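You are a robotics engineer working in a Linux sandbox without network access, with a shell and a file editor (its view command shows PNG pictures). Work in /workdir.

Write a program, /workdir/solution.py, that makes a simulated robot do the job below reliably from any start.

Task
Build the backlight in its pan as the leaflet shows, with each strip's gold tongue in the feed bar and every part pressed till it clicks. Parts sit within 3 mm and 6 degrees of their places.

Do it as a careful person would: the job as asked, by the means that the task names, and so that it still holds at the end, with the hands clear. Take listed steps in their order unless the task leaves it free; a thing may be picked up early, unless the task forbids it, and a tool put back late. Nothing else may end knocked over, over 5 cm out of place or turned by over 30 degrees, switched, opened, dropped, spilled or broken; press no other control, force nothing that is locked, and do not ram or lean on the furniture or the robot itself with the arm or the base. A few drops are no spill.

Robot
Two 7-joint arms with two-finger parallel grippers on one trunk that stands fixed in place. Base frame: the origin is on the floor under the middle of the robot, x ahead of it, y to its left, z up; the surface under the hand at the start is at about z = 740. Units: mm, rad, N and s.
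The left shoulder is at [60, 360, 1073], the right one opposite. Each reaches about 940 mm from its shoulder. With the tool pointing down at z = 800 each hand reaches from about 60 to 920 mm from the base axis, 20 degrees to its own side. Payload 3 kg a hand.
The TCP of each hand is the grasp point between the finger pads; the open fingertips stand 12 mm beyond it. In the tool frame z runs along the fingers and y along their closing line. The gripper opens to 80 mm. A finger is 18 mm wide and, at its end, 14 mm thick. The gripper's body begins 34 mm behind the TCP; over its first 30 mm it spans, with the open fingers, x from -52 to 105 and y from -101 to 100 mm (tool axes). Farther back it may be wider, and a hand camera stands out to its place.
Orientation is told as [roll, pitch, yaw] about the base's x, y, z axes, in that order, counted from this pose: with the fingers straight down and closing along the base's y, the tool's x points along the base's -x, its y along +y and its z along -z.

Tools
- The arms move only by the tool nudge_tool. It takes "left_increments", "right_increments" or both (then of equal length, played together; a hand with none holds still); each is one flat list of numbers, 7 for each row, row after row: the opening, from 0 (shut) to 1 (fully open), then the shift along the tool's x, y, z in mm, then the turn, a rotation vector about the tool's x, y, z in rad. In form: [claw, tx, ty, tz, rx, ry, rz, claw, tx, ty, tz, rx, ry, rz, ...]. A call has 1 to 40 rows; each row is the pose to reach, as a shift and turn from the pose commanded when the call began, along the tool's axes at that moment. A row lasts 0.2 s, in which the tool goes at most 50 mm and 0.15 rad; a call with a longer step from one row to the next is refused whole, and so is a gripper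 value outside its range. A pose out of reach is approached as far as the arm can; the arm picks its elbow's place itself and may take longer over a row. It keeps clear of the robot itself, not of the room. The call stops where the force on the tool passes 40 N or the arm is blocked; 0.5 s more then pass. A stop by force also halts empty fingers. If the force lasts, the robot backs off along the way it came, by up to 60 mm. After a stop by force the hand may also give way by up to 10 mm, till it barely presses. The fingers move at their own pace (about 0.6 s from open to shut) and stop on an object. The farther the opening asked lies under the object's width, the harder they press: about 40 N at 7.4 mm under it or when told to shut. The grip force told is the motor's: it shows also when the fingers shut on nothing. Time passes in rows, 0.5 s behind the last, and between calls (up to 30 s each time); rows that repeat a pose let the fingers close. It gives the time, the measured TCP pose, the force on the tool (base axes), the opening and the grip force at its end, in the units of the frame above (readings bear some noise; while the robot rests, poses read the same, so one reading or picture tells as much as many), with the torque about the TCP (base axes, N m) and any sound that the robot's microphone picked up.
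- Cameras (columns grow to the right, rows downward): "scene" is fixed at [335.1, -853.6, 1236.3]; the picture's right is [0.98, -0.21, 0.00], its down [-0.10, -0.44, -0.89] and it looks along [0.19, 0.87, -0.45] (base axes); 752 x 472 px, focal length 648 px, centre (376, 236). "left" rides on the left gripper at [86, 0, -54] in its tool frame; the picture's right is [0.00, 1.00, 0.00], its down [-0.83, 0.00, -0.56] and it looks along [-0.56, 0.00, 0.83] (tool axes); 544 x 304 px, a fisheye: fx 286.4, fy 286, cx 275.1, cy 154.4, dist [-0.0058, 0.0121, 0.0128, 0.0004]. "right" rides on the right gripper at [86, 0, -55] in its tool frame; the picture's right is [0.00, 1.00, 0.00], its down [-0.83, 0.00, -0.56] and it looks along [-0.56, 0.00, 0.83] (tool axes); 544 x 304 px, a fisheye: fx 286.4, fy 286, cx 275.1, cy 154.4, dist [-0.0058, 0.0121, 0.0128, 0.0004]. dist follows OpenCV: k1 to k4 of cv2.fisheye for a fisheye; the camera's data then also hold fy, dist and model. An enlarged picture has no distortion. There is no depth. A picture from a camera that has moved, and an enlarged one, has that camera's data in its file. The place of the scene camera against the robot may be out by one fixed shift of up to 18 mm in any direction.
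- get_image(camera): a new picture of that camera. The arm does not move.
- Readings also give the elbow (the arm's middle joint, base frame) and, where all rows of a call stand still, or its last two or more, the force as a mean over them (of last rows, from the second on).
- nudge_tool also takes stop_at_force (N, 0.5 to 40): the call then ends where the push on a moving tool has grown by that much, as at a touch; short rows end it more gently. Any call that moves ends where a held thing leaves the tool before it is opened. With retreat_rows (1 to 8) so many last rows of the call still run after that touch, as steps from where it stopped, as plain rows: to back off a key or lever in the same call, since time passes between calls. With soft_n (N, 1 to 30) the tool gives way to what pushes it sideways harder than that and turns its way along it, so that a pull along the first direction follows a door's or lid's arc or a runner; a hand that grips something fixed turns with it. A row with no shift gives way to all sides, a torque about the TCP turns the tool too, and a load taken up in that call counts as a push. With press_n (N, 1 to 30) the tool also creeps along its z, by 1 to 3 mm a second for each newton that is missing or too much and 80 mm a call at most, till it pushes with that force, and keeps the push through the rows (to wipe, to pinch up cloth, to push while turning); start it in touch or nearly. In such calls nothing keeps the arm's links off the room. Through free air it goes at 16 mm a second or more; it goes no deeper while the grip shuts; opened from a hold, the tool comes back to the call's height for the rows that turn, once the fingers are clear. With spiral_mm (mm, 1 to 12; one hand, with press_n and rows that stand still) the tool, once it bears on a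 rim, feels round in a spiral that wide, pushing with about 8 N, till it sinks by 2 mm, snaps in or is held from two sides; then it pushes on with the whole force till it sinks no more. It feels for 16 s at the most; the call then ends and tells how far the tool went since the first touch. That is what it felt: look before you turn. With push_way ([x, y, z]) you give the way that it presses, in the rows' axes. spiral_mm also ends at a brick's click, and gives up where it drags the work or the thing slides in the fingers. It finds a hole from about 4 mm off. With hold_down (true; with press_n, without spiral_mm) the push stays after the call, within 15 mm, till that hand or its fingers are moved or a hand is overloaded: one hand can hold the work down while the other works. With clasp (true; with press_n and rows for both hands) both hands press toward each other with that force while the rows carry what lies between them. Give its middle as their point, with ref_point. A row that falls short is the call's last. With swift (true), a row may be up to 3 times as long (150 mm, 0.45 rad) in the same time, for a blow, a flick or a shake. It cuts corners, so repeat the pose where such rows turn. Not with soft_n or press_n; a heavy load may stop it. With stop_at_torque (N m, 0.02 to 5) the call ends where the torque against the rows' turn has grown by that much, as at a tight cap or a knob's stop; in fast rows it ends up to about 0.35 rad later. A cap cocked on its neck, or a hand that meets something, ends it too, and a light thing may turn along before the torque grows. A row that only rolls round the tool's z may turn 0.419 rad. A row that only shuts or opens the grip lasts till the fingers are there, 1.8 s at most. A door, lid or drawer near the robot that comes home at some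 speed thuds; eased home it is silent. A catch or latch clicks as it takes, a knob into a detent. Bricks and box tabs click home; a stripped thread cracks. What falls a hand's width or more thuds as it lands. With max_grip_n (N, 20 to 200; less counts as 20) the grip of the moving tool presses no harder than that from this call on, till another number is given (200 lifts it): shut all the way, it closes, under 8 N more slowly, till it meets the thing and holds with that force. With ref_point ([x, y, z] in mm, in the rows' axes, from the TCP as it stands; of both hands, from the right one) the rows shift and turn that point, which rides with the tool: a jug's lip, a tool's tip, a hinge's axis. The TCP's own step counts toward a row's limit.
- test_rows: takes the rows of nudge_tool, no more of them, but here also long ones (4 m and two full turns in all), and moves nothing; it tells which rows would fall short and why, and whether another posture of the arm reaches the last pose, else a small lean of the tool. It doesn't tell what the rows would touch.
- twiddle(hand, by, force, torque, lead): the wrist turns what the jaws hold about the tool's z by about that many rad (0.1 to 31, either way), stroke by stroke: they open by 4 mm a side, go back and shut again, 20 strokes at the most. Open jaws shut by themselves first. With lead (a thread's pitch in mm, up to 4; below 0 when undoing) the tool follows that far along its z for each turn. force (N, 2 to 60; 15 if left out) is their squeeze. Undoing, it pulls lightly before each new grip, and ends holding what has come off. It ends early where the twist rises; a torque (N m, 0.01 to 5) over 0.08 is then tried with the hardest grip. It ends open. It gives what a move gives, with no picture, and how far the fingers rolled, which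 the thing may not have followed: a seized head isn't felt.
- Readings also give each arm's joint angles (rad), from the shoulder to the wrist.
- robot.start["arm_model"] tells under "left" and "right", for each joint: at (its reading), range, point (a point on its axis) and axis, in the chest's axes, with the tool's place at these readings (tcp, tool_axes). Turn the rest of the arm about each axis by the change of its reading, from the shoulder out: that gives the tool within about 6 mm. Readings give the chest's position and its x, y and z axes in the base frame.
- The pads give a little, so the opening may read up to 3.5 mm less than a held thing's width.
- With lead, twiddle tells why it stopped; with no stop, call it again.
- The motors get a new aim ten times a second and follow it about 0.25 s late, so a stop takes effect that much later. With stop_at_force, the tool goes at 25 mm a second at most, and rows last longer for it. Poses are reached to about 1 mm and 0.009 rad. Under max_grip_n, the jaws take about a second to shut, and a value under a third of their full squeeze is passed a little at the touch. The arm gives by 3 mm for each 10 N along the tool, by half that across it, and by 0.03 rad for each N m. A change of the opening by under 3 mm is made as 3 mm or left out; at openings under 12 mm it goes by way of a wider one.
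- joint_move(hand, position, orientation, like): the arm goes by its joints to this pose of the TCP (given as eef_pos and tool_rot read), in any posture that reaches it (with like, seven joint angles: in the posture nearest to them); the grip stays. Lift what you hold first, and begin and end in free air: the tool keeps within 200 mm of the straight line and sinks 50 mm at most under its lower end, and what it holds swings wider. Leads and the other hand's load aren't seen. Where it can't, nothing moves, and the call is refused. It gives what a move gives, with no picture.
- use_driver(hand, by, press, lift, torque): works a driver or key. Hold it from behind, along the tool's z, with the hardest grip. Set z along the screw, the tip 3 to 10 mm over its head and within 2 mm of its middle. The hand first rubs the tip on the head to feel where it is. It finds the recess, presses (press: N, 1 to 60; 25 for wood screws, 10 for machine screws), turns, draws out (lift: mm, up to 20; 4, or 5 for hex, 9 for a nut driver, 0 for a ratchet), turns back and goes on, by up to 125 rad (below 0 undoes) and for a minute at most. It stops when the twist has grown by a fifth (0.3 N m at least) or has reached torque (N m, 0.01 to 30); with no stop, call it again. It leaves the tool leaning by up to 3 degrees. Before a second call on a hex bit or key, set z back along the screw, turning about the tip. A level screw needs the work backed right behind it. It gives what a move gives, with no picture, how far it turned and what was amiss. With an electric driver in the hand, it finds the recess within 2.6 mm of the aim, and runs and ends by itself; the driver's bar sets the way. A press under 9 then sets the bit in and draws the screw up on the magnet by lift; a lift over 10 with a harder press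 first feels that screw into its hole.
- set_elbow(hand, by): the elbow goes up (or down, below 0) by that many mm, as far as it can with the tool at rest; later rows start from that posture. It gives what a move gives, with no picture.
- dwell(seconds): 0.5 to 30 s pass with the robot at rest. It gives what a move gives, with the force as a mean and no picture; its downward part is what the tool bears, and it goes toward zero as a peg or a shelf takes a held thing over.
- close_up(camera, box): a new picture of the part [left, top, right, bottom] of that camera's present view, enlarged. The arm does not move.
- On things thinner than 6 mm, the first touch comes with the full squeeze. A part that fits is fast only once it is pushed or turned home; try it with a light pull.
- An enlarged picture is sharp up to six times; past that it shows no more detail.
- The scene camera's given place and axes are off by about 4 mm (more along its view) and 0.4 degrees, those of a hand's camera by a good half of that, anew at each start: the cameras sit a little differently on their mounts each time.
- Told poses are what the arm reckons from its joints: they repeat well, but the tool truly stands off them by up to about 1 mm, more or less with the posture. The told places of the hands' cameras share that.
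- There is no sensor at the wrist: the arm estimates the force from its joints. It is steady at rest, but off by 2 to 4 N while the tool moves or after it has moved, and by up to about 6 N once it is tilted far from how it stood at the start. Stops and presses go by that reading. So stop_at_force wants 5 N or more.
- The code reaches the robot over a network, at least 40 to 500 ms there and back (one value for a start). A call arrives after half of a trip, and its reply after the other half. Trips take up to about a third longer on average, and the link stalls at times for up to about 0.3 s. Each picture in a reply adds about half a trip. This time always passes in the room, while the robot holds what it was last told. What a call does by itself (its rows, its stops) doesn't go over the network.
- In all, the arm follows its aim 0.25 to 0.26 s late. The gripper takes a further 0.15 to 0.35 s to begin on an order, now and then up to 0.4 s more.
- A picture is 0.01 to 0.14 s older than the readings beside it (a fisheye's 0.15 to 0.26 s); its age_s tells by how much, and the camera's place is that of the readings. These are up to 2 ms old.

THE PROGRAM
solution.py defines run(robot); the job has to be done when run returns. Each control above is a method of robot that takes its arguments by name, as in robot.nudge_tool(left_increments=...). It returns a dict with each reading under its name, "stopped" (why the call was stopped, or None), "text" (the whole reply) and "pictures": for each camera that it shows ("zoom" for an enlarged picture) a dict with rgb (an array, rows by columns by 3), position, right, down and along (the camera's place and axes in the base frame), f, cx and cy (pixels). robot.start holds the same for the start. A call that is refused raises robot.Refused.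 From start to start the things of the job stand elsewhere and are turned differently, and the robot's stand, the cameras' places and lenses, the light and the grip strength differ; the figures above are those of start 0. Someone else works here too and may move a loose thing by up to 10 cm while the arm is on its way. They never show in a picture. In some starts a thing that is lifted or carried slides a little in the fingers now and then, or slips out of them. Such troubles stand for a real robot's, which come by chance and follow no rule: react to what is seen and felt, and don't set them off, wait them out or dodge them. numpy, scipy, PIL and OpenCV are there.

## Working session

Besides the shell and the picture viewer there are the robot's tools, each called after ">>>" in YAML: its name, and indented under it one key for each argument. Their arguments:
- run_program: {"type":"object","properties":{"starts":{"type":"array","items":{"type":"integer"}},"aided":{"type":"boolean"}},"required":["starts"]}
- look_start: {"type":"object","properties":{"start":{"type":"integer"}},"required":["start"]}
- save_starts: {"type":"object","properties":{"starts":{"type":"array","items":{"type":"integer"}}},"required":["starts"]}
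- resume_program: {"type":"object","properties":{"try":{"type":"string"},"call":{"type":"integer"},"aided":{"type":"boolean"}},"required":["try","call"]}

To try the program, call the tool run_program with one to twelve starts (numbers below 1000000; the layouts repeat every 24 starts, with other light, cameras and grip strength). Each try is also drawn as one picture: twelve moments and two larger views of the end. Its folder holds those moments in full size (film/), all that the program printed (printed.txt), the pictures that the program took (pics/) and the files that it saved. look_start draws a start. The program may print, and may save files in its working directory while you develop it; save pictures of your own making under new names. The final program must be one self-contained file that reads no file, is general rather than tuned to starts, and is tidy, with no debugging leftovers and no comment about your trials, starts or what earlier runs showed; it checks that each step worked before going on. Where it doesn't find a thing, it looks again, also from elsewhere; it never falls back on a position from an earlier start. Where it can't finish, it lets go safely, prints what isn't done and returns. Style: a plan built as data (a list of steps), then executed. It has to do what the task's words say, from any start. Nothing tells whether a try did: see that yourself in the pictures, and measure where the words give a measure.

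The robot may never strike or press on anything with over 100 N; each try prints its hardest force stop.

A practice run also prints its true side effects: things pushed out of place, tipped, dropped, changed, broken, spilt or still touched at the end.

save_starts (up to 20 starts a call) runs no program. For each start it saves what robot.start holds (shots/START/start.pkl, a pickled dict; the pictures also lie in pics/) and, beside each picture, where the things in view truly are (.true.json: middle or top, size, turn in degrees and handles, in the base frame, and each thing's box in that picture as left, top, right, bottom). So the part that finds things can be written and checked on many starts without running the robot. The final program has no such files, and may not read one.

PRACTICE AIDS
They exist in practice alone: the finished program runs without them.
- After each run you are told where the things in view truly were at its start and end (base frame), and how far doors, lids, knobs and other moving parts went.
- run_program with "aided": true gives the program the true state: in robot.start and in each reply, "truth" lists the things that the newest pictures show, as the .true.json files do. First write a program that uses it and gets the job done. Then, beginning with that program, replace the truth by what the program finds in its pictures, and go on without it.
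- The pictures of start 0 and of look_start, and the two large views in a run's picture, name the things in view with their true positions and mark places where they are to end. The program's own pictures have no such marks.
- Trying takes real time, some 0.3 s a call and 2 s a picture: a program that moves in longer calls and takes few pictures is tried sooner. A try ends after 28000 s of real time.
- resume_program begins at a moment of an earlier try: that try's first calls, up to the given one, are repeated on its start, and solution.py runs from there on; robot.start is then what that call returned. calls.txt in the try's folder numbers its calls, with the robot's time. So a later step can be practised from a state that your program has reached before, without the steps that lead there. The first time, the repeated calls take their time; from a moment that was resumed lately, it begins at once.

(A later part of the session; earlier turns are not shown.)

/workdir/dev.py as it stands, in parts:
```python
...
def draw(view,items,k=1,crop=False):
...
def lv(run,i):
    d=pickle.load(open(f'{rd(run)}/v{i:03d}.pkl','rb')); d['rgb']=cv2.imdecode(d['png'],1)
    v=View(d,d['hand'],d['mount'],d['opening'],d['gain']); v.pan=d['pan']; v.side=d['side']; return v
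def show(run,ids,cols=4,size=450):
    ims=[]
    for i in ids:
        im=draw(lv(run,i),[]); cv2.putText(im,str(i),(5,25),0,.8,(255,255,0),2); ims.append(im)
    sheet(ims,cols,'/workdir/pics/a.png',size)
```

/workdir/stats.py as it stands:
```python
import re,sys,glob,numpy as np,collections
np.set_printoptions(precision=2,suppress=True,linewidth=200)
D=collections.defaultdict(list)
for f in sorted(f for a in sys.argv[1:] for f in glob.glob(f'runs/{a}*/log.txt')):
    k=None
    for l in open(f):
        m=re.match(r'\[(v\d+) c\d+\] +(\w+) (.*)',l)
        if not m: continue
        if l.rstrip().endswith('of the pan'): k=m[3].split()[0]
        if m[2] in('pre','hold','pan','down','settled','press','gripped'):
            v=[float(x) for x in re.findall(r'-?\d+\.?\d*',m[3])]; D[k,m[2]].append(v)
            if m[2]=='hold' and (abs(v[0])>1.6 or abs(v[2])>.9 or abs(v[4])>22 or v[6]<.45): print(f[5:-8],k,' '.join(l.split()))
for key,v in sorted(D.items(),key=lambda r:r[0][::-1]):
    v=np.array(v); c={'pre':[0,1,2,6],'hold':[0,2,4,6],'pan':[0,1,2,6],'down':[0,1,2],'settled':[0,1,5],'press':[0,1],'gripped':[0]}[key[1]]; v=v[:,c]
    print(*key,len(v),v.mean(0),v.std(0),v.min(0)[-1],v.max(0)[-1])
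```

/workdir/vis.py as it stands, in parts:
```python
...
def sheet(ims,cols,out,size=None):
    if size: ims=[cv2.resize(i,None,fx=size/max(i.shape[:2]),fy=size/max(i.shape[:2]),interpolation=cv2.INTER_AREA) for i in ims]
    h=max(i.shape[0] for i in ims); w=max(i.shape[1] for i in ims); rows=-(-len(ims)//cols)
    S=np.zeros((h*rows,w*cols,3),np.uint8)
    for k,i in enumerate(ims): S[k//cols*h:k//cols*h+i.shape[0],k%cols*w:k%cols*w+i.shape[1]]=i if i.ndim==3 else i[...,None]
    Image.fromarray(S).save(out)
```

```bash
cd /workdir && export OMP_NUM_THREADS=1 OPENBLAS_NUM_THREADS=1 && cat > q.py <<'E'
from dev import *
ims=[]
for s,i in ((29,45),(29,57),(29,58),(34,53),(34,54),(37,45),(43,48),(43,49)):
    im=draw(lv(f'016_{s}',i),[]); cv2.putText(im,f'{s}:{i}',(5,25),0,.8,(255,255,0),2); ims.append(im)
sheet(ims,4,'/workdir/pics/a.png',400)
E
python3 q.py; sed -n 73,84p runs/016_start29/log.txt | cut -c1-170; python3 stats.py 016 | tail -40
```

```text
[v57 c246]   pin [47.98 75.79  6.23] [-0.  0.  1.] 0.98
[v57 c246]   option 0.16 right [ 0. 19.] [47.98 75.79 25.23  0.   -0.  ] [48.  75.  23.8 -0.  -0. ]
[v58 c249]   pre [-0.06 -0.07 -0.05  0.    0.    0.  ] 0.93
[v58 c252]   gripped 11.6 [-0.2   0.   -0.4   2.   -9.   -1.01]
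[v59 c255]   hold [ 1.12 -0.05 -0.25 -0.72 -1.72  0.  ] 1.0
[v59 c255]   pan [-0.03  0.53  0.04  0.    0.    0.07] 0.72
[v59 c259]   settled [-0.53 -0.65 -0.92 -0.72 -3.72  1.05]
[v59 c260]   down [ 0.37 -0.06  0.58  1.28 -5.72  1.05] 2
[v59 c265]   press 24 1.25 2
[v59 c267]   press 30 0.05 2
[v59 c268] support pin at (48, -85) of the pan
[v61 c272]   pin [-127.24   -4.79   -0.04] [-0. -0.  1.] 1.0
016_start43 pin [v45 c241] hold [ 1.64 -0.04 -0.13 -0.47 -12.7 -0. ] 1.0
016_start43 pin [v49 c262] hold [ 2.33 0.15 -0.28 4.91 -15.74 0. ] 0.76
016_start45 pin [v51 c267] hold [ 1.61 0.04 0.34 -1.08 -5.58 -0. ] 1.0
016_start45 rail [v53 c288] hold [ 0.88 0.2 -1.13 0.03 -10.18 -2.52] 0.8
016_start45 rail [v66 c339] hold [-0.83 -0.02 -0.33 -0.1 23.82 5.07] 0.81
016_start50 pin [v43 c199] hold [ 0.91 -0.05 -1.21 1.58 -20.47 0. ] 1.0
016_start50 pin [v58 c304] hold [ 0.99 -0.07 -1.34 -3.17 -30.21 -0. ] 1.0
016_start50 pin [v77 c379] hold [ 1.02 -0.04 -2.02 -4.45 -92.04 0.27] 0.93
016_start50 pin [v84 c416] hold [ 0.84 -0.08 -0.26 1.65 73.62 0.1 ] 0.84
016_start50 pin [v88 c433] hold [ 0.83 -0.08 -1.44 -1.14 -18.26 -0. ] 0.94
016_start72 pin [v51 c229] hold [ 1.64 -0.14 -0.21 -0.17 -6.44 -0. ] 1.0
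016_start72 pin [v66 c327] hold [ 1.49 0.05 -0.87 -1.68 -43.94 0. ] 0.97
bar down 12 [ 0.12 -0.    4.93] [0.25 0.3  0.27] 4.48 5.42
pin down 80 [1.77 0.   2.81] [1.89 0.23 1.69] 0.22 6.34
rail down 22 [0.06 0.07 2.51] [0.31 0.46 2.58] -0.48 7.56
strip down 48 [0.04 0.01 3.08] [0.26 0.28 0.41] 2.21 4.18
bar gripped 12 [16.95] [0.16] 16.7 17.3
pin gripped 82 [11.69] [2.53] 0.0 20.4
rail gripped 19 [12.03] [3.65] 0.0 13.6
strip gripped 52 [14.78] [0.1] 14.6 15.0
bar hold 12 [ 0.37 -0.01 -4.73  0.75] [0.38 0.41 2.87 0.04] 0.65 0.8
pin hold 86 [ 1.05 -0.3  -6.45  0.94] [ 0.81  0.72 27.22  0.07] 0.76 1.0
rail hold 22 [ 0.01 -0.1   5.61  0.83] [ 1.87  0.49 13.4   0.05] 0.75 0.92
strip hold 51 [0.1  0.13 0.63 0.96] [0.27 0.37 8.8  0.03] 0.84 1.0
bar pan 12 [-0.23  0.02  0.1   0.82] [0.52 0.4  0.42 0.05] 0.73 0.9
pin pan 61 [-0.73  0.27 -0.06  0.72] [0.83 0.62 0.11 0.16] 0.23 0.88
rail pan 22 [-0.83  0.15 -0.05  0.75] [0.57 0.54 0.28 0.17] 0.39 1.0
strip pan 51 [ 0.3   0.43 -0.02  0.82] [0.48 0.41 0.38 0.06] 0.68 0.94
bar pre 12 [-0.03  0.3  -0.22  0.94] [0.31 0.5  0.45 0.03] 0.87 0.98
pin pre 96 [ 0.02  0.11 -0.07  0.92] [0.28 0.69 0.4  0.16] 0.21 1.0
rail pre 19 [ 0.04  0.1  -0.16  0.89] [1.12 0.61 0.55 0.13] 0.46 0.98
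strip pre 52 [-0.02 -0.04 -0.06  0.88] [0.42 0.31 0.38 0.08] 0.74 1.0
bar press 12 [24.    0.12] [0.   0.17] -0.19 0.38
pin press 71 [25.63 -0.38] [3.2  1.16] -2.86 6.09
rail press 19 [24.89  0.79] [2.73 1.78] -0.67 5.06
strip press 49 [24.12  0.61] [0.85 0.31] 0.03 1.98
bar settled 12 [0.04 0.05 0.31] [0.23 0.31 3.26] -4.87 5.19
pin settled 80 [ 0.02  0.03 -0.3 ] [0.32 0.31 2.51] -7.46 6.51
rail settled 22 [-0.04 -0.12 -1.1 ] [0.25 0.34 3.11] -8.49 3.4
strip settled 48 [-0.03  0.02 -0.08] [0.32 0.28 3.62] -7.18 7.96
```

View /workdir/pics/a.png

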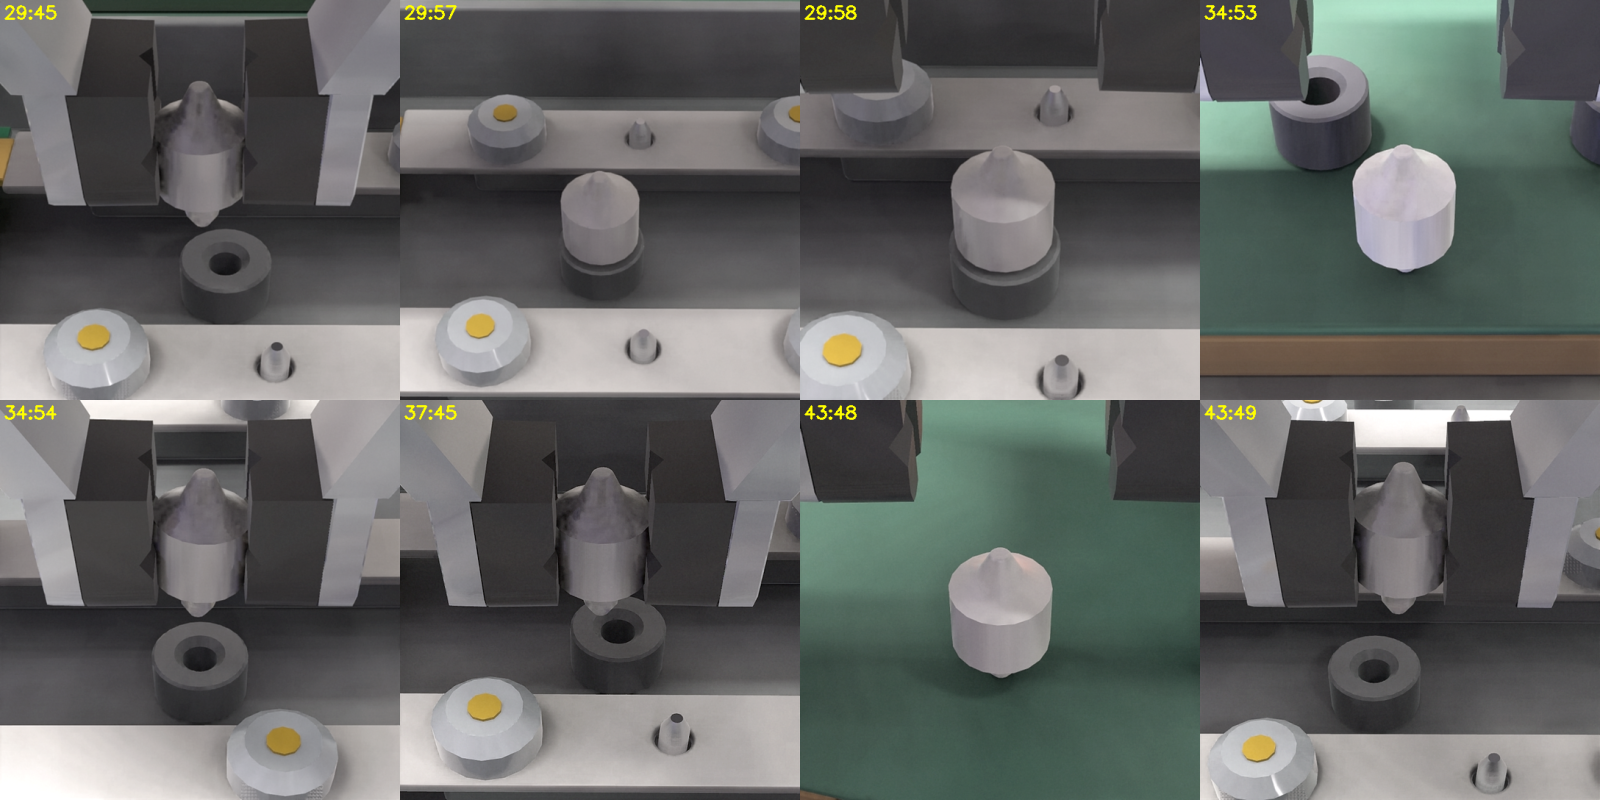

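```bash
cd /workdir && grep -h "press" runs/014_start*/log.txt | head -0; python3 stats.py 014 | grep -E "press|down"; echo; sed -n 74,125p runs/016_start37/log.txt | grep -v EVENT | cut -c1-160 | sed 's/  */ /g'
```

```text
bar down 5 [-0.05 -0.18  3.  ] [0.22 0.24 0.5 ] 2.4 3.68
pin down 17 [0.76 0.09 1.68] [0.34 0.32 1.32] 0.12 4.27
rail down 3 [0.42 0.24 3.12] [0.46 0.14 2.78] 1.04 7.05
strip down 18 [ 0.16 -0.02  2.16] [0.34 0.32 0.94] 1.09 5.12
bar press 5 [24.    0.14] [0.   0.54] -0.41 1.06
pin press 18 [24.33  0.01] [1.37 0.43] -0.71 1.23
rail press 2 [24.    0.63] [0. 0.] 0.63 0.63
strip press 17 [24.    0.52] [0.   0.54] -0.39 1.42

[v57 c244] pin [-132.04 -285.05 21.93] [ 0.14 -0.06 -0.99] 0.84
[v59 c248] pin [-171.16 -2.64 -0.39] [-0.01 -0.01 1. ] 0.96
[v59 c248] option 2.17 right [ 0. 19.] [-171.16 -2.64 18.61 -0.52 -0. ] [48. 75. 23.8 -0. -0. ]
[v60 c251] pre [-0.14 -0.04 -0.12 0. 0. 0. ] 0.98
[v60 c255] gripped 11.8 [-0.12 0.19 -0.8 2.99 4.99 -2.02]
[v61 c258] hold [ 1.41 -0.19 0.35 5.29 -15.95 0. ] 0.85
[v61 c258] pan [ 0.22 -0.27 -0.09 0. 0. 0.02] 0.31
[v61 c262] PRINT support pin at (48, 75) of the pan: the right arm does not get to its goal
[v71 c288] survey rail(2,-242,0) rail(2,-288,0) pin(-166,-16,-7) pin(-142,-60,0) pin(-132,-286,0) pin(-216,-228,-18) pin(98,332,0) 5
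[v71 c288] support pin at (48, 75) of the pan
[v73 c292] pin [-177.36 -8.93 6.22] [ 0.87 -0.49 -0.01] 0.87
[v75 c297] pin [-142.05 -59.81 -0.73] [-0. -0. 1.] 0.98
[v75 c297] option 2.06 right [ 0. 19.] [-142.05 -59.81 18.27 0. -0. ] [48. 75. 23.8 -0. -0. ]
[v76 c300] pre [ 0.34 -0.12 -0.04 0. 0. 0. ] 1.0
[v76 c303] gripped 11.5 [ 0.1 0.18 0.2 -4. 7. -0. ]
[v77 c306] hold [ 0.89 -0.12 -0.13 0.38 23.32 0. ] 0.94
[v77 c306] pan [-1.21 -0.95 -0.02 0. 0. 0.02] 0.31
[v77 c309] PRINT support pin at (48, 75) of the pan: the right arm was stopped in row 4 (right hand): the force on the tool passed its limit at 44 N (the readin
[v87 c335] survey rail(2,-242,0) rail(2,-288,0) pin(-166,-16,-7) pin(-144,-61,0) pin(-130,-286,0) pin(-216,-229,-18) pin(96,332,0) 5
[v87 c335] support pin at (48, 75) of the pan
[v89 c339] pin [-177.41 -8.87 6.03] [ 0.87 -0.49 -0.02] 0.89
[v91 c344] pin [-144.11 -60.93 -0.95] [-0.01 0. 1. ] 1.0
[v91 c344] option 2.38 right [ 0. 19.] [-144.11 -60.93 18.05 1.57 -0. ] [48. 75. 23.8 -0. -0. ]
[v92 c347] pre [-0.19 0.24 -0.07 0. 0. 0. ] 1.0
[v92 c350] gripped 11.8 [ 0. 0.35 0. 0. 0. -0. ]
[v93 c353] hold [ 1.99 -0.01 1.14 -6.23 16.07 0. ] 0.82
[v93 c353] pan [ 0.07 -0.95 -0.09 0. 0. 0.02] 0.24
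[v93 c356] PRINT support pin at (48, 75) of the pan: the right arm was stopped in row 3 (right hand): the force on the tool passed its limit at 45 N (the readin
[v103 c382] survey rail(2,-242,0) rail(2,-288,0) pin(-168,-14,0) pin(-132,-286,0) pin(-146,-64,0) pin(-216,-228,-18) pin(96,332,0) 5
[v103 c382] support pin at (48, 75) of the pan
[v105 c386] pin [-177.48 -8.95 6.44] [ 0.87 -0.5 0.01] 0.91
[v107 c391] pin [-131.1 -285.78 -0.41] [-0.01 0.01 1. ] 1.0
[v107 c391] option 3.41 right [ 0. 19.] [-131.1 -285.78 18.59 0.52 -0. ] [48. 75. 23.8 -0. -0. ]
[v108 c394] pre [-0.1 0.06 -0.11 0. 0. 0. ] 0.97
[v108 c397] gripped 11.5 [-0. -0.27 -0. -0.02 -0.02 8. ]
[v109 c400] hold [ 1.63 -0.12 0.37 -1.61 19.02 0. ] 0.98
[v109 c400] pan [-1.55 -0.75 0.02 0. 0. -0.03] 0.37
[v109 c403] PRINT support pin at (48, 75) of the pan: the right arm was stopped in row 2 (right hand): the force on the tool passed its limit at 44 N (the readi
[v119 c429] survey rail(2,-288,0) rail(2,-242,0) pin(-166,-16,-7) pin(-144,-64,0) pin(-134,-288,0) pin(-214,-229,-18) pin(96,332,0) 5
[v119 c429] support pin at (48, 75) of the pan
[v121 c433] pin [-177.45 -8.87 5.4 ] [ 0.87 -0.5 -0.02] 0.8
[v123 c438] pin [-144.74 -63.62 -0.79] [-0.01 0.01 1. ] 1.0
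[v123 c438] option 2.33 right [ 0. 19.] [-144.74 -63.62 18.21 1.31 -0. ] [48. 75. 23.8 -0. -0. ]
[v124 c441] pre [ 0.06 0.41 -0.05 0. 0. 0. ] 1.0
[v124 c445] gripped 11.8 [-0. -1. 0.1 5. -5. 0.01]
[v125 c448] hold [ 1.35 -0.11 0.96 -0.9 11.17 0. ] 0.92
[v125 c448] pan [-0.02 -0.73 -0.08 0. 0. 0.03] 0.23
[v125 c451] PRINT support pin at (48, 75) of the pan: the right arm was stopped in row 3 (right hand): the force on the tool passed its limit at 47 N (the readi
```

```bash
cd /workdir && grep -n -m1 PRINT runs/016_start32/log.txt | cut -c1-100; awk '/support pin/{f=1} f' runs/016_start32/log.txt | grep -v EVENT | cut -c1-160 | sed 's/  */ /g' | tail -62 | head -50; grep -m1 survey runs/016_start32/log.txt
```

```text
54:[v32 c153] PRINT support pin at (48, 75) of the pan: the fingers met something on their way down 
[v63 c249] settled [0.4 0.42 0.76 1.9 3.41 4. ]
[v63 c250] down [ 0.68 -0.09 3.26 -0.11 1.4 4.99] 3
[v63 c255] press 24 -0.21 4
[v63 c256] support pin at (0, -5) of the pan
[v65 c260] pin [-116.06 -120.66 6.54] [ 0.56 0.83 -0. ] 0.79
[v67 c264] pin [-104.45 -78.37 7.04] [-0.19 -0.98 -0.03] 0.84
[v69 c268] pin [-200.04 -138.73 -0.39] [-0.01 0.01 1. ] 0.99
[v69 c268] option 0.48 right [ 0. 19.] [-200.04 -138.73 18.61 0. -0. ] [-0. -5. 23.8 0. -0. ]
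[v70 c271] pre [ 0.47 0. -0.03 0. 0. 0. ] 1.0
[v70 c275] gripped 11.5 [-0.1 0.3 0.1 0. 0. -0. ]
[v71 c278] hold [ 0.63 0.02 -0.56 -8.1 -15.11 -0. ] 0.98
[v71 c278] pan [ 0.38 -0.76 0.05 0. 0. 0.02] 0.66
[v71 c282] settled [ 0.32 -0.2 0.27 -7.1 3.89 -0.25]
[v71 c283] down [ 0.78 0.11 2.88 -7.1 3.89 -0.25] 4
[v71 c288] press 24 -0.31 5
[v71 c289] support pin at (-48, 75) of the pan
[v73 c293] pin [-116.01 -120.58 6.5 ] [0.55 0.84 0.02] 0.89
[v73 c293] option 69.86 right [-6.59 11.86] [-109.57 -110.81 13.36 1.51 -0. ] [-145. -264.84 13.09 2.1 0.02]
[v74 c296] pre [ 0.13 -0.11 0.11 -0. -0. 0. ] 0.87
[v74 c298] PRINT support pin at (-48, 75) of the pan: the right arm was stopped in row 2 (right hand): the force on the tool passed its limit at 50 N (the readi
[v84 c320] survey rail(2,-243,0) rail(2,-289,0) pin(-111,-114,-7) pin(-111,-88,0) 5
[v84 c320] support pin at (-48, 75) of the pan
[v86 c324] pin [-115.9 -119.83 5.83] [0.55 0.84 0.02] 0.95
[v88 c328] pin [-104.48 -77.54 6.37] [-0.2 -0.98 -0.02] 0.9
[v90 c332] pin [-115.97 -119.72 5.94] [ 0.56 0.83 -0.01] 0.91
[v90 c332] option 70.68 left [-6.67 11.65] [-109.42 -110.03 12.52 -1.64 -0. ] [-145. -265.05 13.17 -1.05 0.01]
[v91 c335] pre [ 0.03 -0.1 -0.58 -0. -0. -0. ] 0.95
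[v91 c338] PRINT support pin at (-48, 75) of the pan: the left arm was stopped in row 2 (left hand): the force on the tool passed its limit at 48 N (the reading
[v101 c360] survey rail(2,-289,0) rail(2,-243,0) pin(-111,-110,-7) pin(-108,-88,-7) 5
[v101 c360] support pin at (-48, 75) of the pan
[v103 c364] pin [-116.09 -120.49 6.44] [0.56 0.83 0.01] 0.9
[v105 c368] pin [-104.37 -78.63 6.98] [-0.2 -0.98 -0.03] 0.86
[v107 c372] pin [-116.18 -120.54 6.18] [0.55 0.83 0.03] 0.91
[v107 c372] option 71.72 right [-6.57 11.88] [-109.72 -110.78 13.08 -0.06 0. ] [-145. -264.82 13.07 0.52 0.01]
[v108 c375] pre [ 0.1 -0.24 0.01 0. -0. 0. ] 0.88
[v108 c377] met 12.06
[v108 c377] PRINT support pin at (-48, 75) of the pan: the fingers met something on their way down to the support pin
[v118 c399] survey rail(2,-289,0) rail(2,-243,0) pin(-114,-112,0) pin(-110,-88,-7) 5
[v118 c399] support pin at (-48, 75) of the pan
[v120 c403] pin [-116.12 -119.79 6.62] [ 0.56 0.83 -0.02] 0.8
[v122 c407] pin [-105.07 -77.52 6.13] [-0.2 -0.98 -0.01] 0.91
[v124 c411] pin [-116.1 -119.8 6.42] [0.55 0.83 0.01] 0.89
[v124 c411] option 72.23 left [-6.66 11.76] [-109.61 -110.06 13.18 -1.37 -0. ] [-160. -264.94 13.16 -0.78 -0.01]
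[v125 c414] pre [ 0.11 -0.28 -0.14 0. 0. -0. ] 1.0
[v125 c415] PRINT support pin at (-48, 75) of the pan: the left arm was stopped in row 3 (left hand): the force on the tool passed its limit at 40 N (the readin
[v135 c437] survey rail(2,-243,0) rail(1,-289,0) pin(-114,-112,0) pin(-111,-88,0) 5
[v135 c437] support pin at (-48, 75) of the pan
[v137 c441] pin [-116.04 -120.37 6.6 ] [0.56 0.83 0. ] 0.89
[v139 c445] pin [-105.09 -78.16 6.94] [-0.19 -0.98 -0.03] 0.97
[v141 c449] pin [-115.99 -120.53 6.2 ] [0.55 0.83 0.02] 0.92
[v19 c42] survey trip(4,-195,13) trip(4,194,12) trip(4,240,12) trip(4,286,12)  bar(-166,130,12) rail(2,-243,0) rail(1,-289,0)  pin(-121,-90,0)  pin(-122,-118,0)  pin(-144,-14,0)  pin(-159,-156,0)  pin(-199,-138,0) 5
```

```bash
cd /workdir && ls runs/016_start37 | grep -v '^v' ; ls runs/016_start37/pics | tail -4; ls runs/016_start37/film; sed -n 46,100p runs/016_start32/log.txt | grep -v EVENT | cut -c1-150 | sed 's/  */ /g' | head -34
```

```text
calls.txt
film
film.png
log.txt
pics
printed.txt
solution.py
488_zoom.json
488_zoom.png
495_zoom.json
495_zoom.png
00_0s.png
01_30s.png
02_58s.png
03_114s.png
04_149s.png
05_188s.png
06_239s.png
07_300s.png
08_383s.png
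09_540s.png
10_666s.png
11_816s.png
[v29 c135] settled [-0.23 0.3 -0.21 2.75 -1.61 -5.76]
[v29 c136] down [-0.32 0.39 3.39 -1.25 -6.61 -3.78] 1
[v29 c141] press 24 0.79 2
[v29 c142] support pin at (48, 75) of the pan
[v31 c147] pin [-121.95 -88.71 -0.3 ] [-0.01 -0.02 1. ] 1.0
[v31 c148] option 3.95 right [-1.67 19.84] [-123.62 -90.38 19.54 0.79 -0.3 ] [45.64 75. 24.64 0. -0.3 ]
[v32 c151] pre [ 0.23 -1.07 -0.16 0. 0. 0. ] 1.0
[v32 c153] met 15.25
[v32 c153] PRINT support pin at (48, 75) of the pan: the fingers met something on their way down to the support pin
[v42 c175] survey rail(1,-243,0) rail(1,-289,0) pin(-144,-14,0) pin(-121,-90,0) pin(-122,-119,0) pin(-159,-157,0) pin(-200,-139,0) 5
[v42 c175] support pin at (48, 75) of the pan
[v44 c179] pin [-143.8 -13.94 -0.35] [-0.01 -0.01 1. ] 1.0
[v44 c179] option 0.42 left [ 0. 19.] [-143.8 -13.94 18.65 0. -0. ] [48. 75. 23.8 0. -0. ]
[v45 c182] pre [ 0.01 0.06 -0.08 0. 0. 0. ] 1.0
[v45 c186] gripped 11.9 [0. 0.31 0.1 0. 0. 0. ]
[v46 c189] hold [ 1.19 -0.01 -0.07 -0.52 -9.21 0. ] 1.0
[v46 c189] pan [ 0.01 0.39 0. 0. 0. -0.01] 0.79
[v46 c190] settled [-0.1 -0.11 0.19 2.47 -4.21 0.76]
[v46 c191] down [ 1. -0.21 1. 0.46 -5.21 2.76] 2
[v46 c196] press 24 -0.17 3
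[v46 c197] support pin at (48, -85) of the pan
[v48 c201] pin [-121.62 -88.96 -0.62] [-0.01 -0.02 1. ] 0.94
[v48 c201] option 3.89 left [ 0. 21.2] [-121.62 -88.96 20.58 -0.52 -0. ] [ 48. -85. 26. 0. -0.]
[v49 c204] pre [-0.28 0.09 -0.06 0. 0. 0. ] 1.0
[v49 c207] met 8.81
[v49 c209] gripped 0.0 [ 0.06 0.43 -0.2 5. 5. -0. ]
[v49 c209] PRINT support pin at (48, -85) of the pan: the support pin is not rightly in the fingers
[v59 c231] survey rail(2,-243,0) rail(2,-289,0) pin(-159,-157,0) pin(-111,-114,-7) pin(-111,-88,0) pin(-201,-139,0) 5
[v59 c231] support pin at (48, -85) of the pan
[v61 c235] pin [-158.62 -156.97 -0.34] [-0.01 0.02 1. ] 0.9
[v61 c235] option 0.65 right [ 0. 19.] [-158.62 -156.97 18.66 1.05 -0. ] [ 48. -85. 23.8 0. -0. ]
[v62 c238] pre [-0.19 0.53 -0.08 0. 0. 0. ] 0.99
[v62 c242] gripped 11.9 [ 0. 0.36 0.1 0. -0. 0. ]
[v63 c245] hold [ 0.97 -0.03 -0.07 -1.06 -12.58 -0. ] 1.0
```

```bash
cd /workdir && export OMP_NUM_THREADS=1 OPENBLAS_NUM_THREADS=1 && cat > sh.py <<'E'
from dev import *
import sys
ims=[]
for a in sys.argv[3:]:
    s,i=a.split(':')
    im=draw(lv(s,int(i)),[]); cv2.putText(im,a,(5,25),0,.8,(255,255,0),2); ims.append(im)
sheet(ims,int(sys.argv[1]),'/workdir/pics/a.png',int(sys.argv[2]))
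E
python3 sh.py 4 400 016_37:61 016_37:77 016_37:48 016_37:57 016_32:30 016_32:31 016_32:32 016_32:73
```

```text
(no output)
```

View /workdir/pics/a.png

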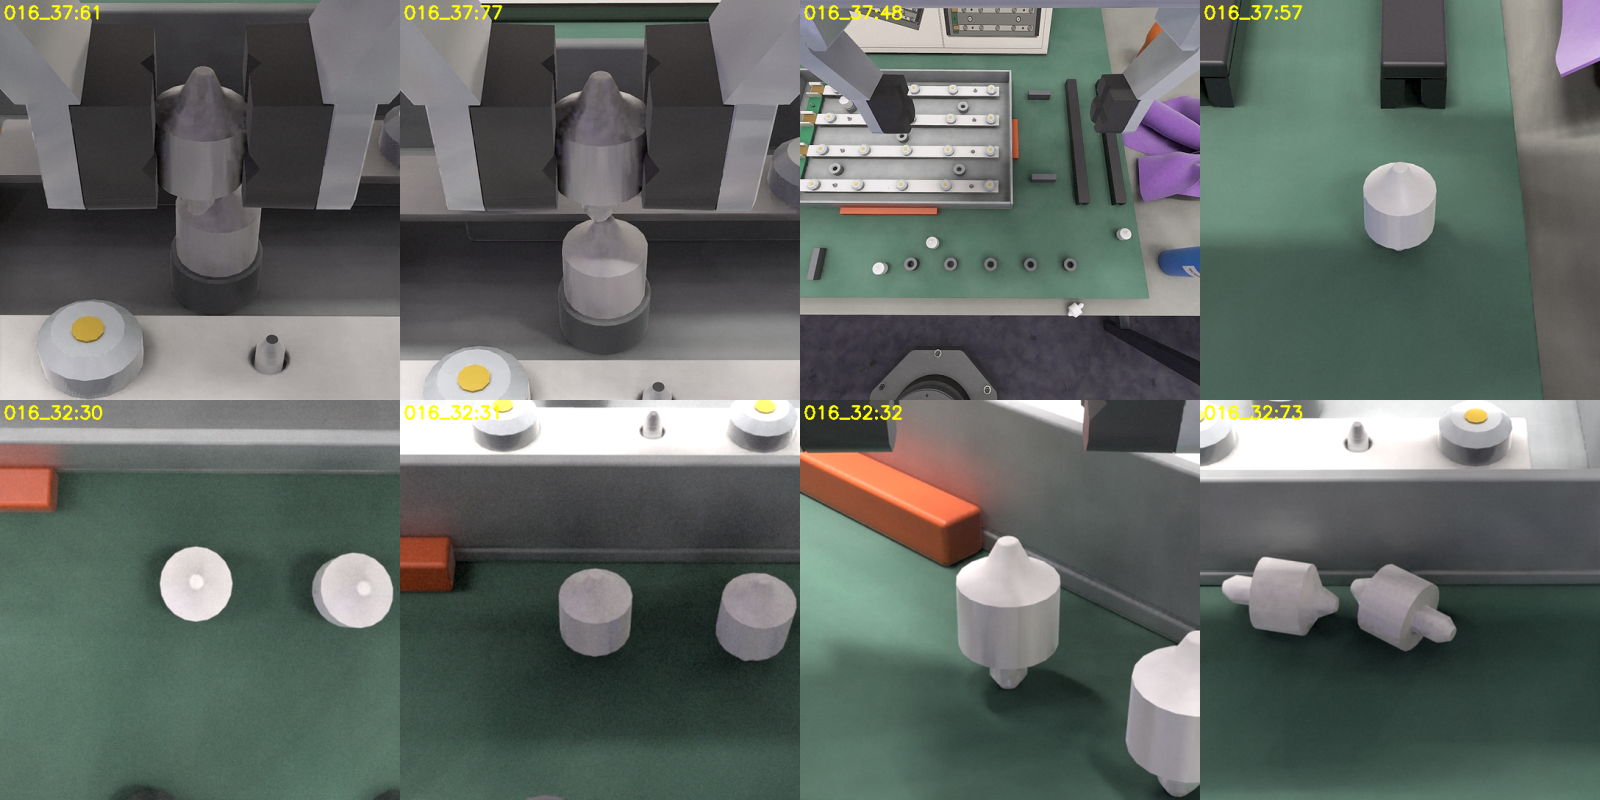

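```bash
cd /workdir && cat > lg.sh <<'E'
#!/bin/bash
# lg.sh run_start from to
sed -n "$2,$3p" runs/${1/_/_start}/log.txt | grep -v "EVENT nudge_tool None stopped" | cut -c1-${4:-150} | sed 's/  */ /g; s/\[ /[/g; s/ \]/]/g; s/ of the pan//; s/-0\. /0 /g; s/-0\.\]/0]/g'
E
chmod +x lg.sh; for s in 72 50 35 28 45; do grep -n PRINT runs/016_start$s/log.txt | cut -c1-130 | sed "s/^/$s /"; done; ./lg.sh 016_72 89 150
```

```text
72 47:[v29 c141] PRINT light strip at (-72, -2) of the pan: the left arm was stopped in row 2 (left hand): the force on the tool pass
72 214:[v68 c402] PRINT support pin at (-48, -85) of the pan: no hand gets the support pin to its seat
72 308:[v80 c489] PRINT support pin at (-48, -85) of the pan: no hand gets the support pin to its seat
72 402:[v92 c578] PRINT support pin at (-48, -85) of the pan: no hand gets the support pin to its seat
72 471:[v114 c713] PRINT support pin at (-48, -85) of the pan: the support pin does not go into its seat
72 480:[v127 c751] PRINT support pin at (-48, -85) of the pan: the support pin is no longer where it was seen
72 554:[v140 c848] PRINT support pin at (-48, -85) of the pan: the support pin is no longer where it was seen
72 555:[v140 c849] PRINT Not done: support pin at (-48, -85) of the pan; end rail at (0, 152) of the pan; end rail at (0, -152) of th
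50 138:[v63 c338] PRINT support pin at (-48, -85) of the pan: the support pin does not go into its seat
50 172:[v89 c450] PRINT end rail at (0, 152) of the pan: the end rail is not rightly in the fingers
50 178:[v100 c481] PRINT end rail at (0, 152) of the pan: the end rail is not rightly in the fingers
50 198:[v114 c546] PRINT Every part has clicked home.
35 93:[v48 c244] PRINT support pin at (-48, -85) of the pan: the support pin is no longer where it was seen
35 122:[v70 c330] PRINT support pin at (-48, -85) of the pan: the support pin does not go into its seat
35 159:[v92 c445] PRINT Every part has clicked home.
28 95:[v63 c281] PRINT support pin at (-48, -85) of the pan: no support pin is to be seen
28 136:[v88 c402] PRINT Every part has clicked home.
45 129:[v53 c303] PRINT end rail at (0, 152) of the pan: the end rail did not click home
45 153:[v68 c369] PRINT Every part has clicked home.
[v55 c261] press 24 0.7 3
[v55 c263] press 30 -1.1 4
[v55 c264] support pin at (-48, 75)
[v57 c268] pin [-191.83 9.6 -0.97] [0 0. 1.] 0.98
[v57 c268] option 0.32 right [0. 19.] [-191.83 9.6 18.03 0. 0] [-48. 75. 23.8 0. 0]
[v58 c271] pre [-0.11 0.26 -0.07 0. 0. 0.] 1.0
[v58 c275] gripped 11.8 [0. -0.18 0.1 0 0 0.]
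[v59 c278] hold [1.04 -0.1 -0.15 -1.08 -12.74 0] 0.96
[v59 c278] pan [-0.41 0.32 -0.06 0. 0. 0.] 0.85
[v59 c280] settled [0.1 0.08 -0.24 -3.09 4.25 0.81]
[v59 c281] down [0.77 -0.22 2.27 -3.09 4.25 0.81] 4
[v59 c286] press 24 -0.51 5
[v59 c287] support pin at (-48, -85)
[v61 c291] pin [-181.13 -204.95 15.83] [-0.46 0.54 -0.71] 0.87
[v61 c291] option 48.59 right [-3.5 8.17] [-186.46 -198.67 12.49 1.75 0] [-178.53 230. 10. -0.69 -0.66]
[v62 c294] pre [0.07 -0.39 -0.08 0. 0 0] 0.97
[v62 c299] gripped 12.2 [0.18 -0.04 0.3 0 0. 0.]
[v64 c309] pin [-187.92 241.44 7.09] [0.94 -0.32 -0.05] 0.85
[v64 c309] option 8.63 right [-9.48 12.6] [-175.58 237.2 15.93 -0.33 0.6] [-170.75 -35.02 19.76 0. -0.62]
[v64 c310] right hand would fall short: row 1, 2, 3, 4 (row 1: joint 5, 6 at its end (1 is at the shoulder); short by 18.0 mm and 0.942 rad; anoth
[v64 c311] right hand would fall short: row 1, 2 (row 1: joint 5, 6 at its end (1 is at the shoulder); short by 18.0 mm and 0.942 rad; another pos
[v64 c311] option 8.91 right [-9.45 13.8] [-174.45 236.81 15.85 -0.33 0.75] [-174.32 -35.02 17.36 0. -0.77]
[v64 c312] right hand would fall short: row 1, 2, 3, 4, 5 (row 1: joint 5, 6 at its end (1 is at the shoulder); short by 9.0 mm and 0.541 rad; ano
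[v64 c313] right hand would fall short: row 1, 2, 3 (row 1: joint 5, 6 at its end (1 is at the shoulder); short by 9.0 mm and 0.541 rad; another p
[v64 c314] option 8.93 left [-9.48 12.6] [-175.58 237.2 15.93 -0.33 0.6] [-170.75 -35.02 19.76 0. -0.62]
[v64 c315] left hand would fall short: row 5, 6 (row 5: the arm would meet the other arm; short by 68.0 mm and 0.297 rad; another posture of the a
[v64 c316] option 9.02 left [-9.48 12.6] [-175.58 237.2 15.93 -0.33 0.6] [-170.97 -81.3 19.82 0. -0.62]
[v64 c317] left hand would fall short: row 5, 6 (row 5: the arm would meet the other arm; short by 112.0 mm and 0.436 rad; no clear posture reache
[v64 c318] option 9.03 left [-9.48 12.6] [-175.58 237.2 15.93 -0.33 0.6] [-170.12 -32.68 19.76 -0.52 -0.62]
[v65 c321] pre [0.07 0.38 0.03 0 0 0.] 0.86
[v65 c324] gripped 11.8 [-0.1 0.12 -0.07 -2.75 -6.01 -3.29]
[v66 c327] hold [1.49 0.05 -0.87 -1.68 -43.94 0.] 0.97
[v66 c328] settled [-0.32 0.12 0.06 4.42 -4.84 -0.52]
[v66 c329] down [1. -0.1 2.06 4.42 -6.84 -0.5] 4
[v68 c335] pin [-162.74 -37.2 1.5] [0 0. 1.] 0.65
[v68 c336] option 0.98 right [0. 19.] [-162.74 -37.2 20.5 -0.52 0] [-48. -85. 23.8 0. 0]
[v68 c337] right hand would fall short: row 1, 2, 3, 4 (row 1: joint 5, 6 at its end (1 is at the shoulder); short by 98.0 mm and 0.244 rad; anoth
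[v68 c338] right hand would fall short: row 1, 2 (row 1: joint 5, 6 at its end (1 is at the shoulder); short by 98.0 mm and 0.244 rad; another pos
[v68 c338] option 1.3 right [0. 19.] [-162.74 -37.2 20.5 -0.79 0] [-48. -85. 23.8 0. 0]
[v68 c339] right hand would fall short: row 1, 2, 3, 4 (row 1: joint 5, 6 at its end (1 is at the shoulder); short by 92.0 mm and 0.384 rad; anoth
[v68 c340] right hand would fall short: row 1, 2 (row 1: joint 5, 6 at its end (1 is at the shoulder); short by 92.0 mm and 0.384 rad; another pos
[v68 c340] option 1.4 right [0. 19.] [-162.74 -37.2 20.5 2.62 0] [-48. -85. 23.8 0. 0]
[v68 c341] right hand would fall short: row 1, 2, 3, 4, 5, 6, 7, 8 (row 1: joint 5, 6 at its end (1 is at the shoulder); short by 38.0 mm and 0.68
[v68 c342] right hand would fall short: row 1, 2, 3, 4 (row 1: joint 5, 6 at its end (1 is at the shoulder); short by 38.0 mm and 0.681 rad; anoth
[v68 c342] option 1.42 right [0. 19.] [-162.74 -37.2 20.5 -0.26 0] [-48. -85. 23.8 0. 0]
[v68 c343] right hand would fall short: row 1, 2, 3, 4 (row 1: joint 5, 6 at its end (1 is at the shoulder); short by 99.0 mm and 0.14 rad; anothe
[v68 c344] right hand would fall short: row 1, 2 (row 1: joint 5, 6 at its end (1 is at the shoulder); short by 99.0 mm and 0.14 rad; another post
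[v68 c344] option 1.61 right [0. 19.] [-162.74 -37.2 20.5 2.36 0] [-48. -85. 23.8 0. 0]
[v68 c345] right hand would fall short: row 1, 2, 3, 4, 5, 6, 7, 8 (row 1: joint 5, 6 at its end (1 is at the shoulder); short by 36.0 mm and 0.55
[v68 c346] right hand would fall short: row 1, 2, 3, 4 (row 1: joint 5, 6 at its end (1 is at the shoulder); short by 36.0 mm and 0.559 rad; anoth
[v68 c346] option 1.94 right [0. 19.] [-162.74 -37.2 20.5 2.88 0] [-48. -85. 23.8 0. 0]
[v68 c347] right hand would fall short: row 1, 2, 3, 4, 5, 6, 7, 8, 9 (row 1: joint 5, 6 at its end (1 is at the shoulder); short by 27.0 mm and 0
[v68 c348] right hand would fall short: row 1, 2, 3, 4, 5 (row 1: joint 5, 6 at its end (1 is at the shoulder); short by 27.0 mm and 0.524 rad; an
[v68 c349] option 1.97 left [0. 19.] [-162.74 -37.2 20.5 -0.52 0] [-48. -85. 23.8 0. 0]
[v68 c350] left hand would fall short: row 2, 3, 4, 5 (row 2: the arm would meet the other arm; short by 95.0 mm and 0.07 rad; no clear posture re
[v68 c351] left hand would fall short: row 2, 3 (row 2: the arm would meet the other arm; short by 95.0 mm and 0.07 rad; no clear posture reaches 
[v68 c352] option 2.02 right [0. 21.2] [-162.74 -37.2 22.7 0. 0] [-48. -85. 26. 0. 0]
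[v68 c353] right hand would fall short: row 1, 2, 3, 4 (row 1: joint 5, 6 at its end (1 is at the shoulder); short by 98.0 mm and 0.192 rad; anoth
[v68 c354] right hand would fall short: row 1, 2 (row 1: joint 5, 6 at its end (1 is at the shoulder); short by 98.0 mm and 0.192 rad; another pos
[v68 c354] option 2.04 right [0. 19.] [-162.74 -37.2 20.5 0. 0] [-48. -85. 23.8 0. 0]
[v68 c355] right hand would fall short: row 1, 2, 3, 4 (row 1: joint 5, 6 at its end (1 is at the shoulder); short by 99.0 mm and 0.192 rad; anoth
[v68 c356] right hand would fall short: row 1, 2 (row 1: joint 5, 6 at its end (1 is at the shoulder); short by 99.0 mm and 0.192 rad; another pos
```

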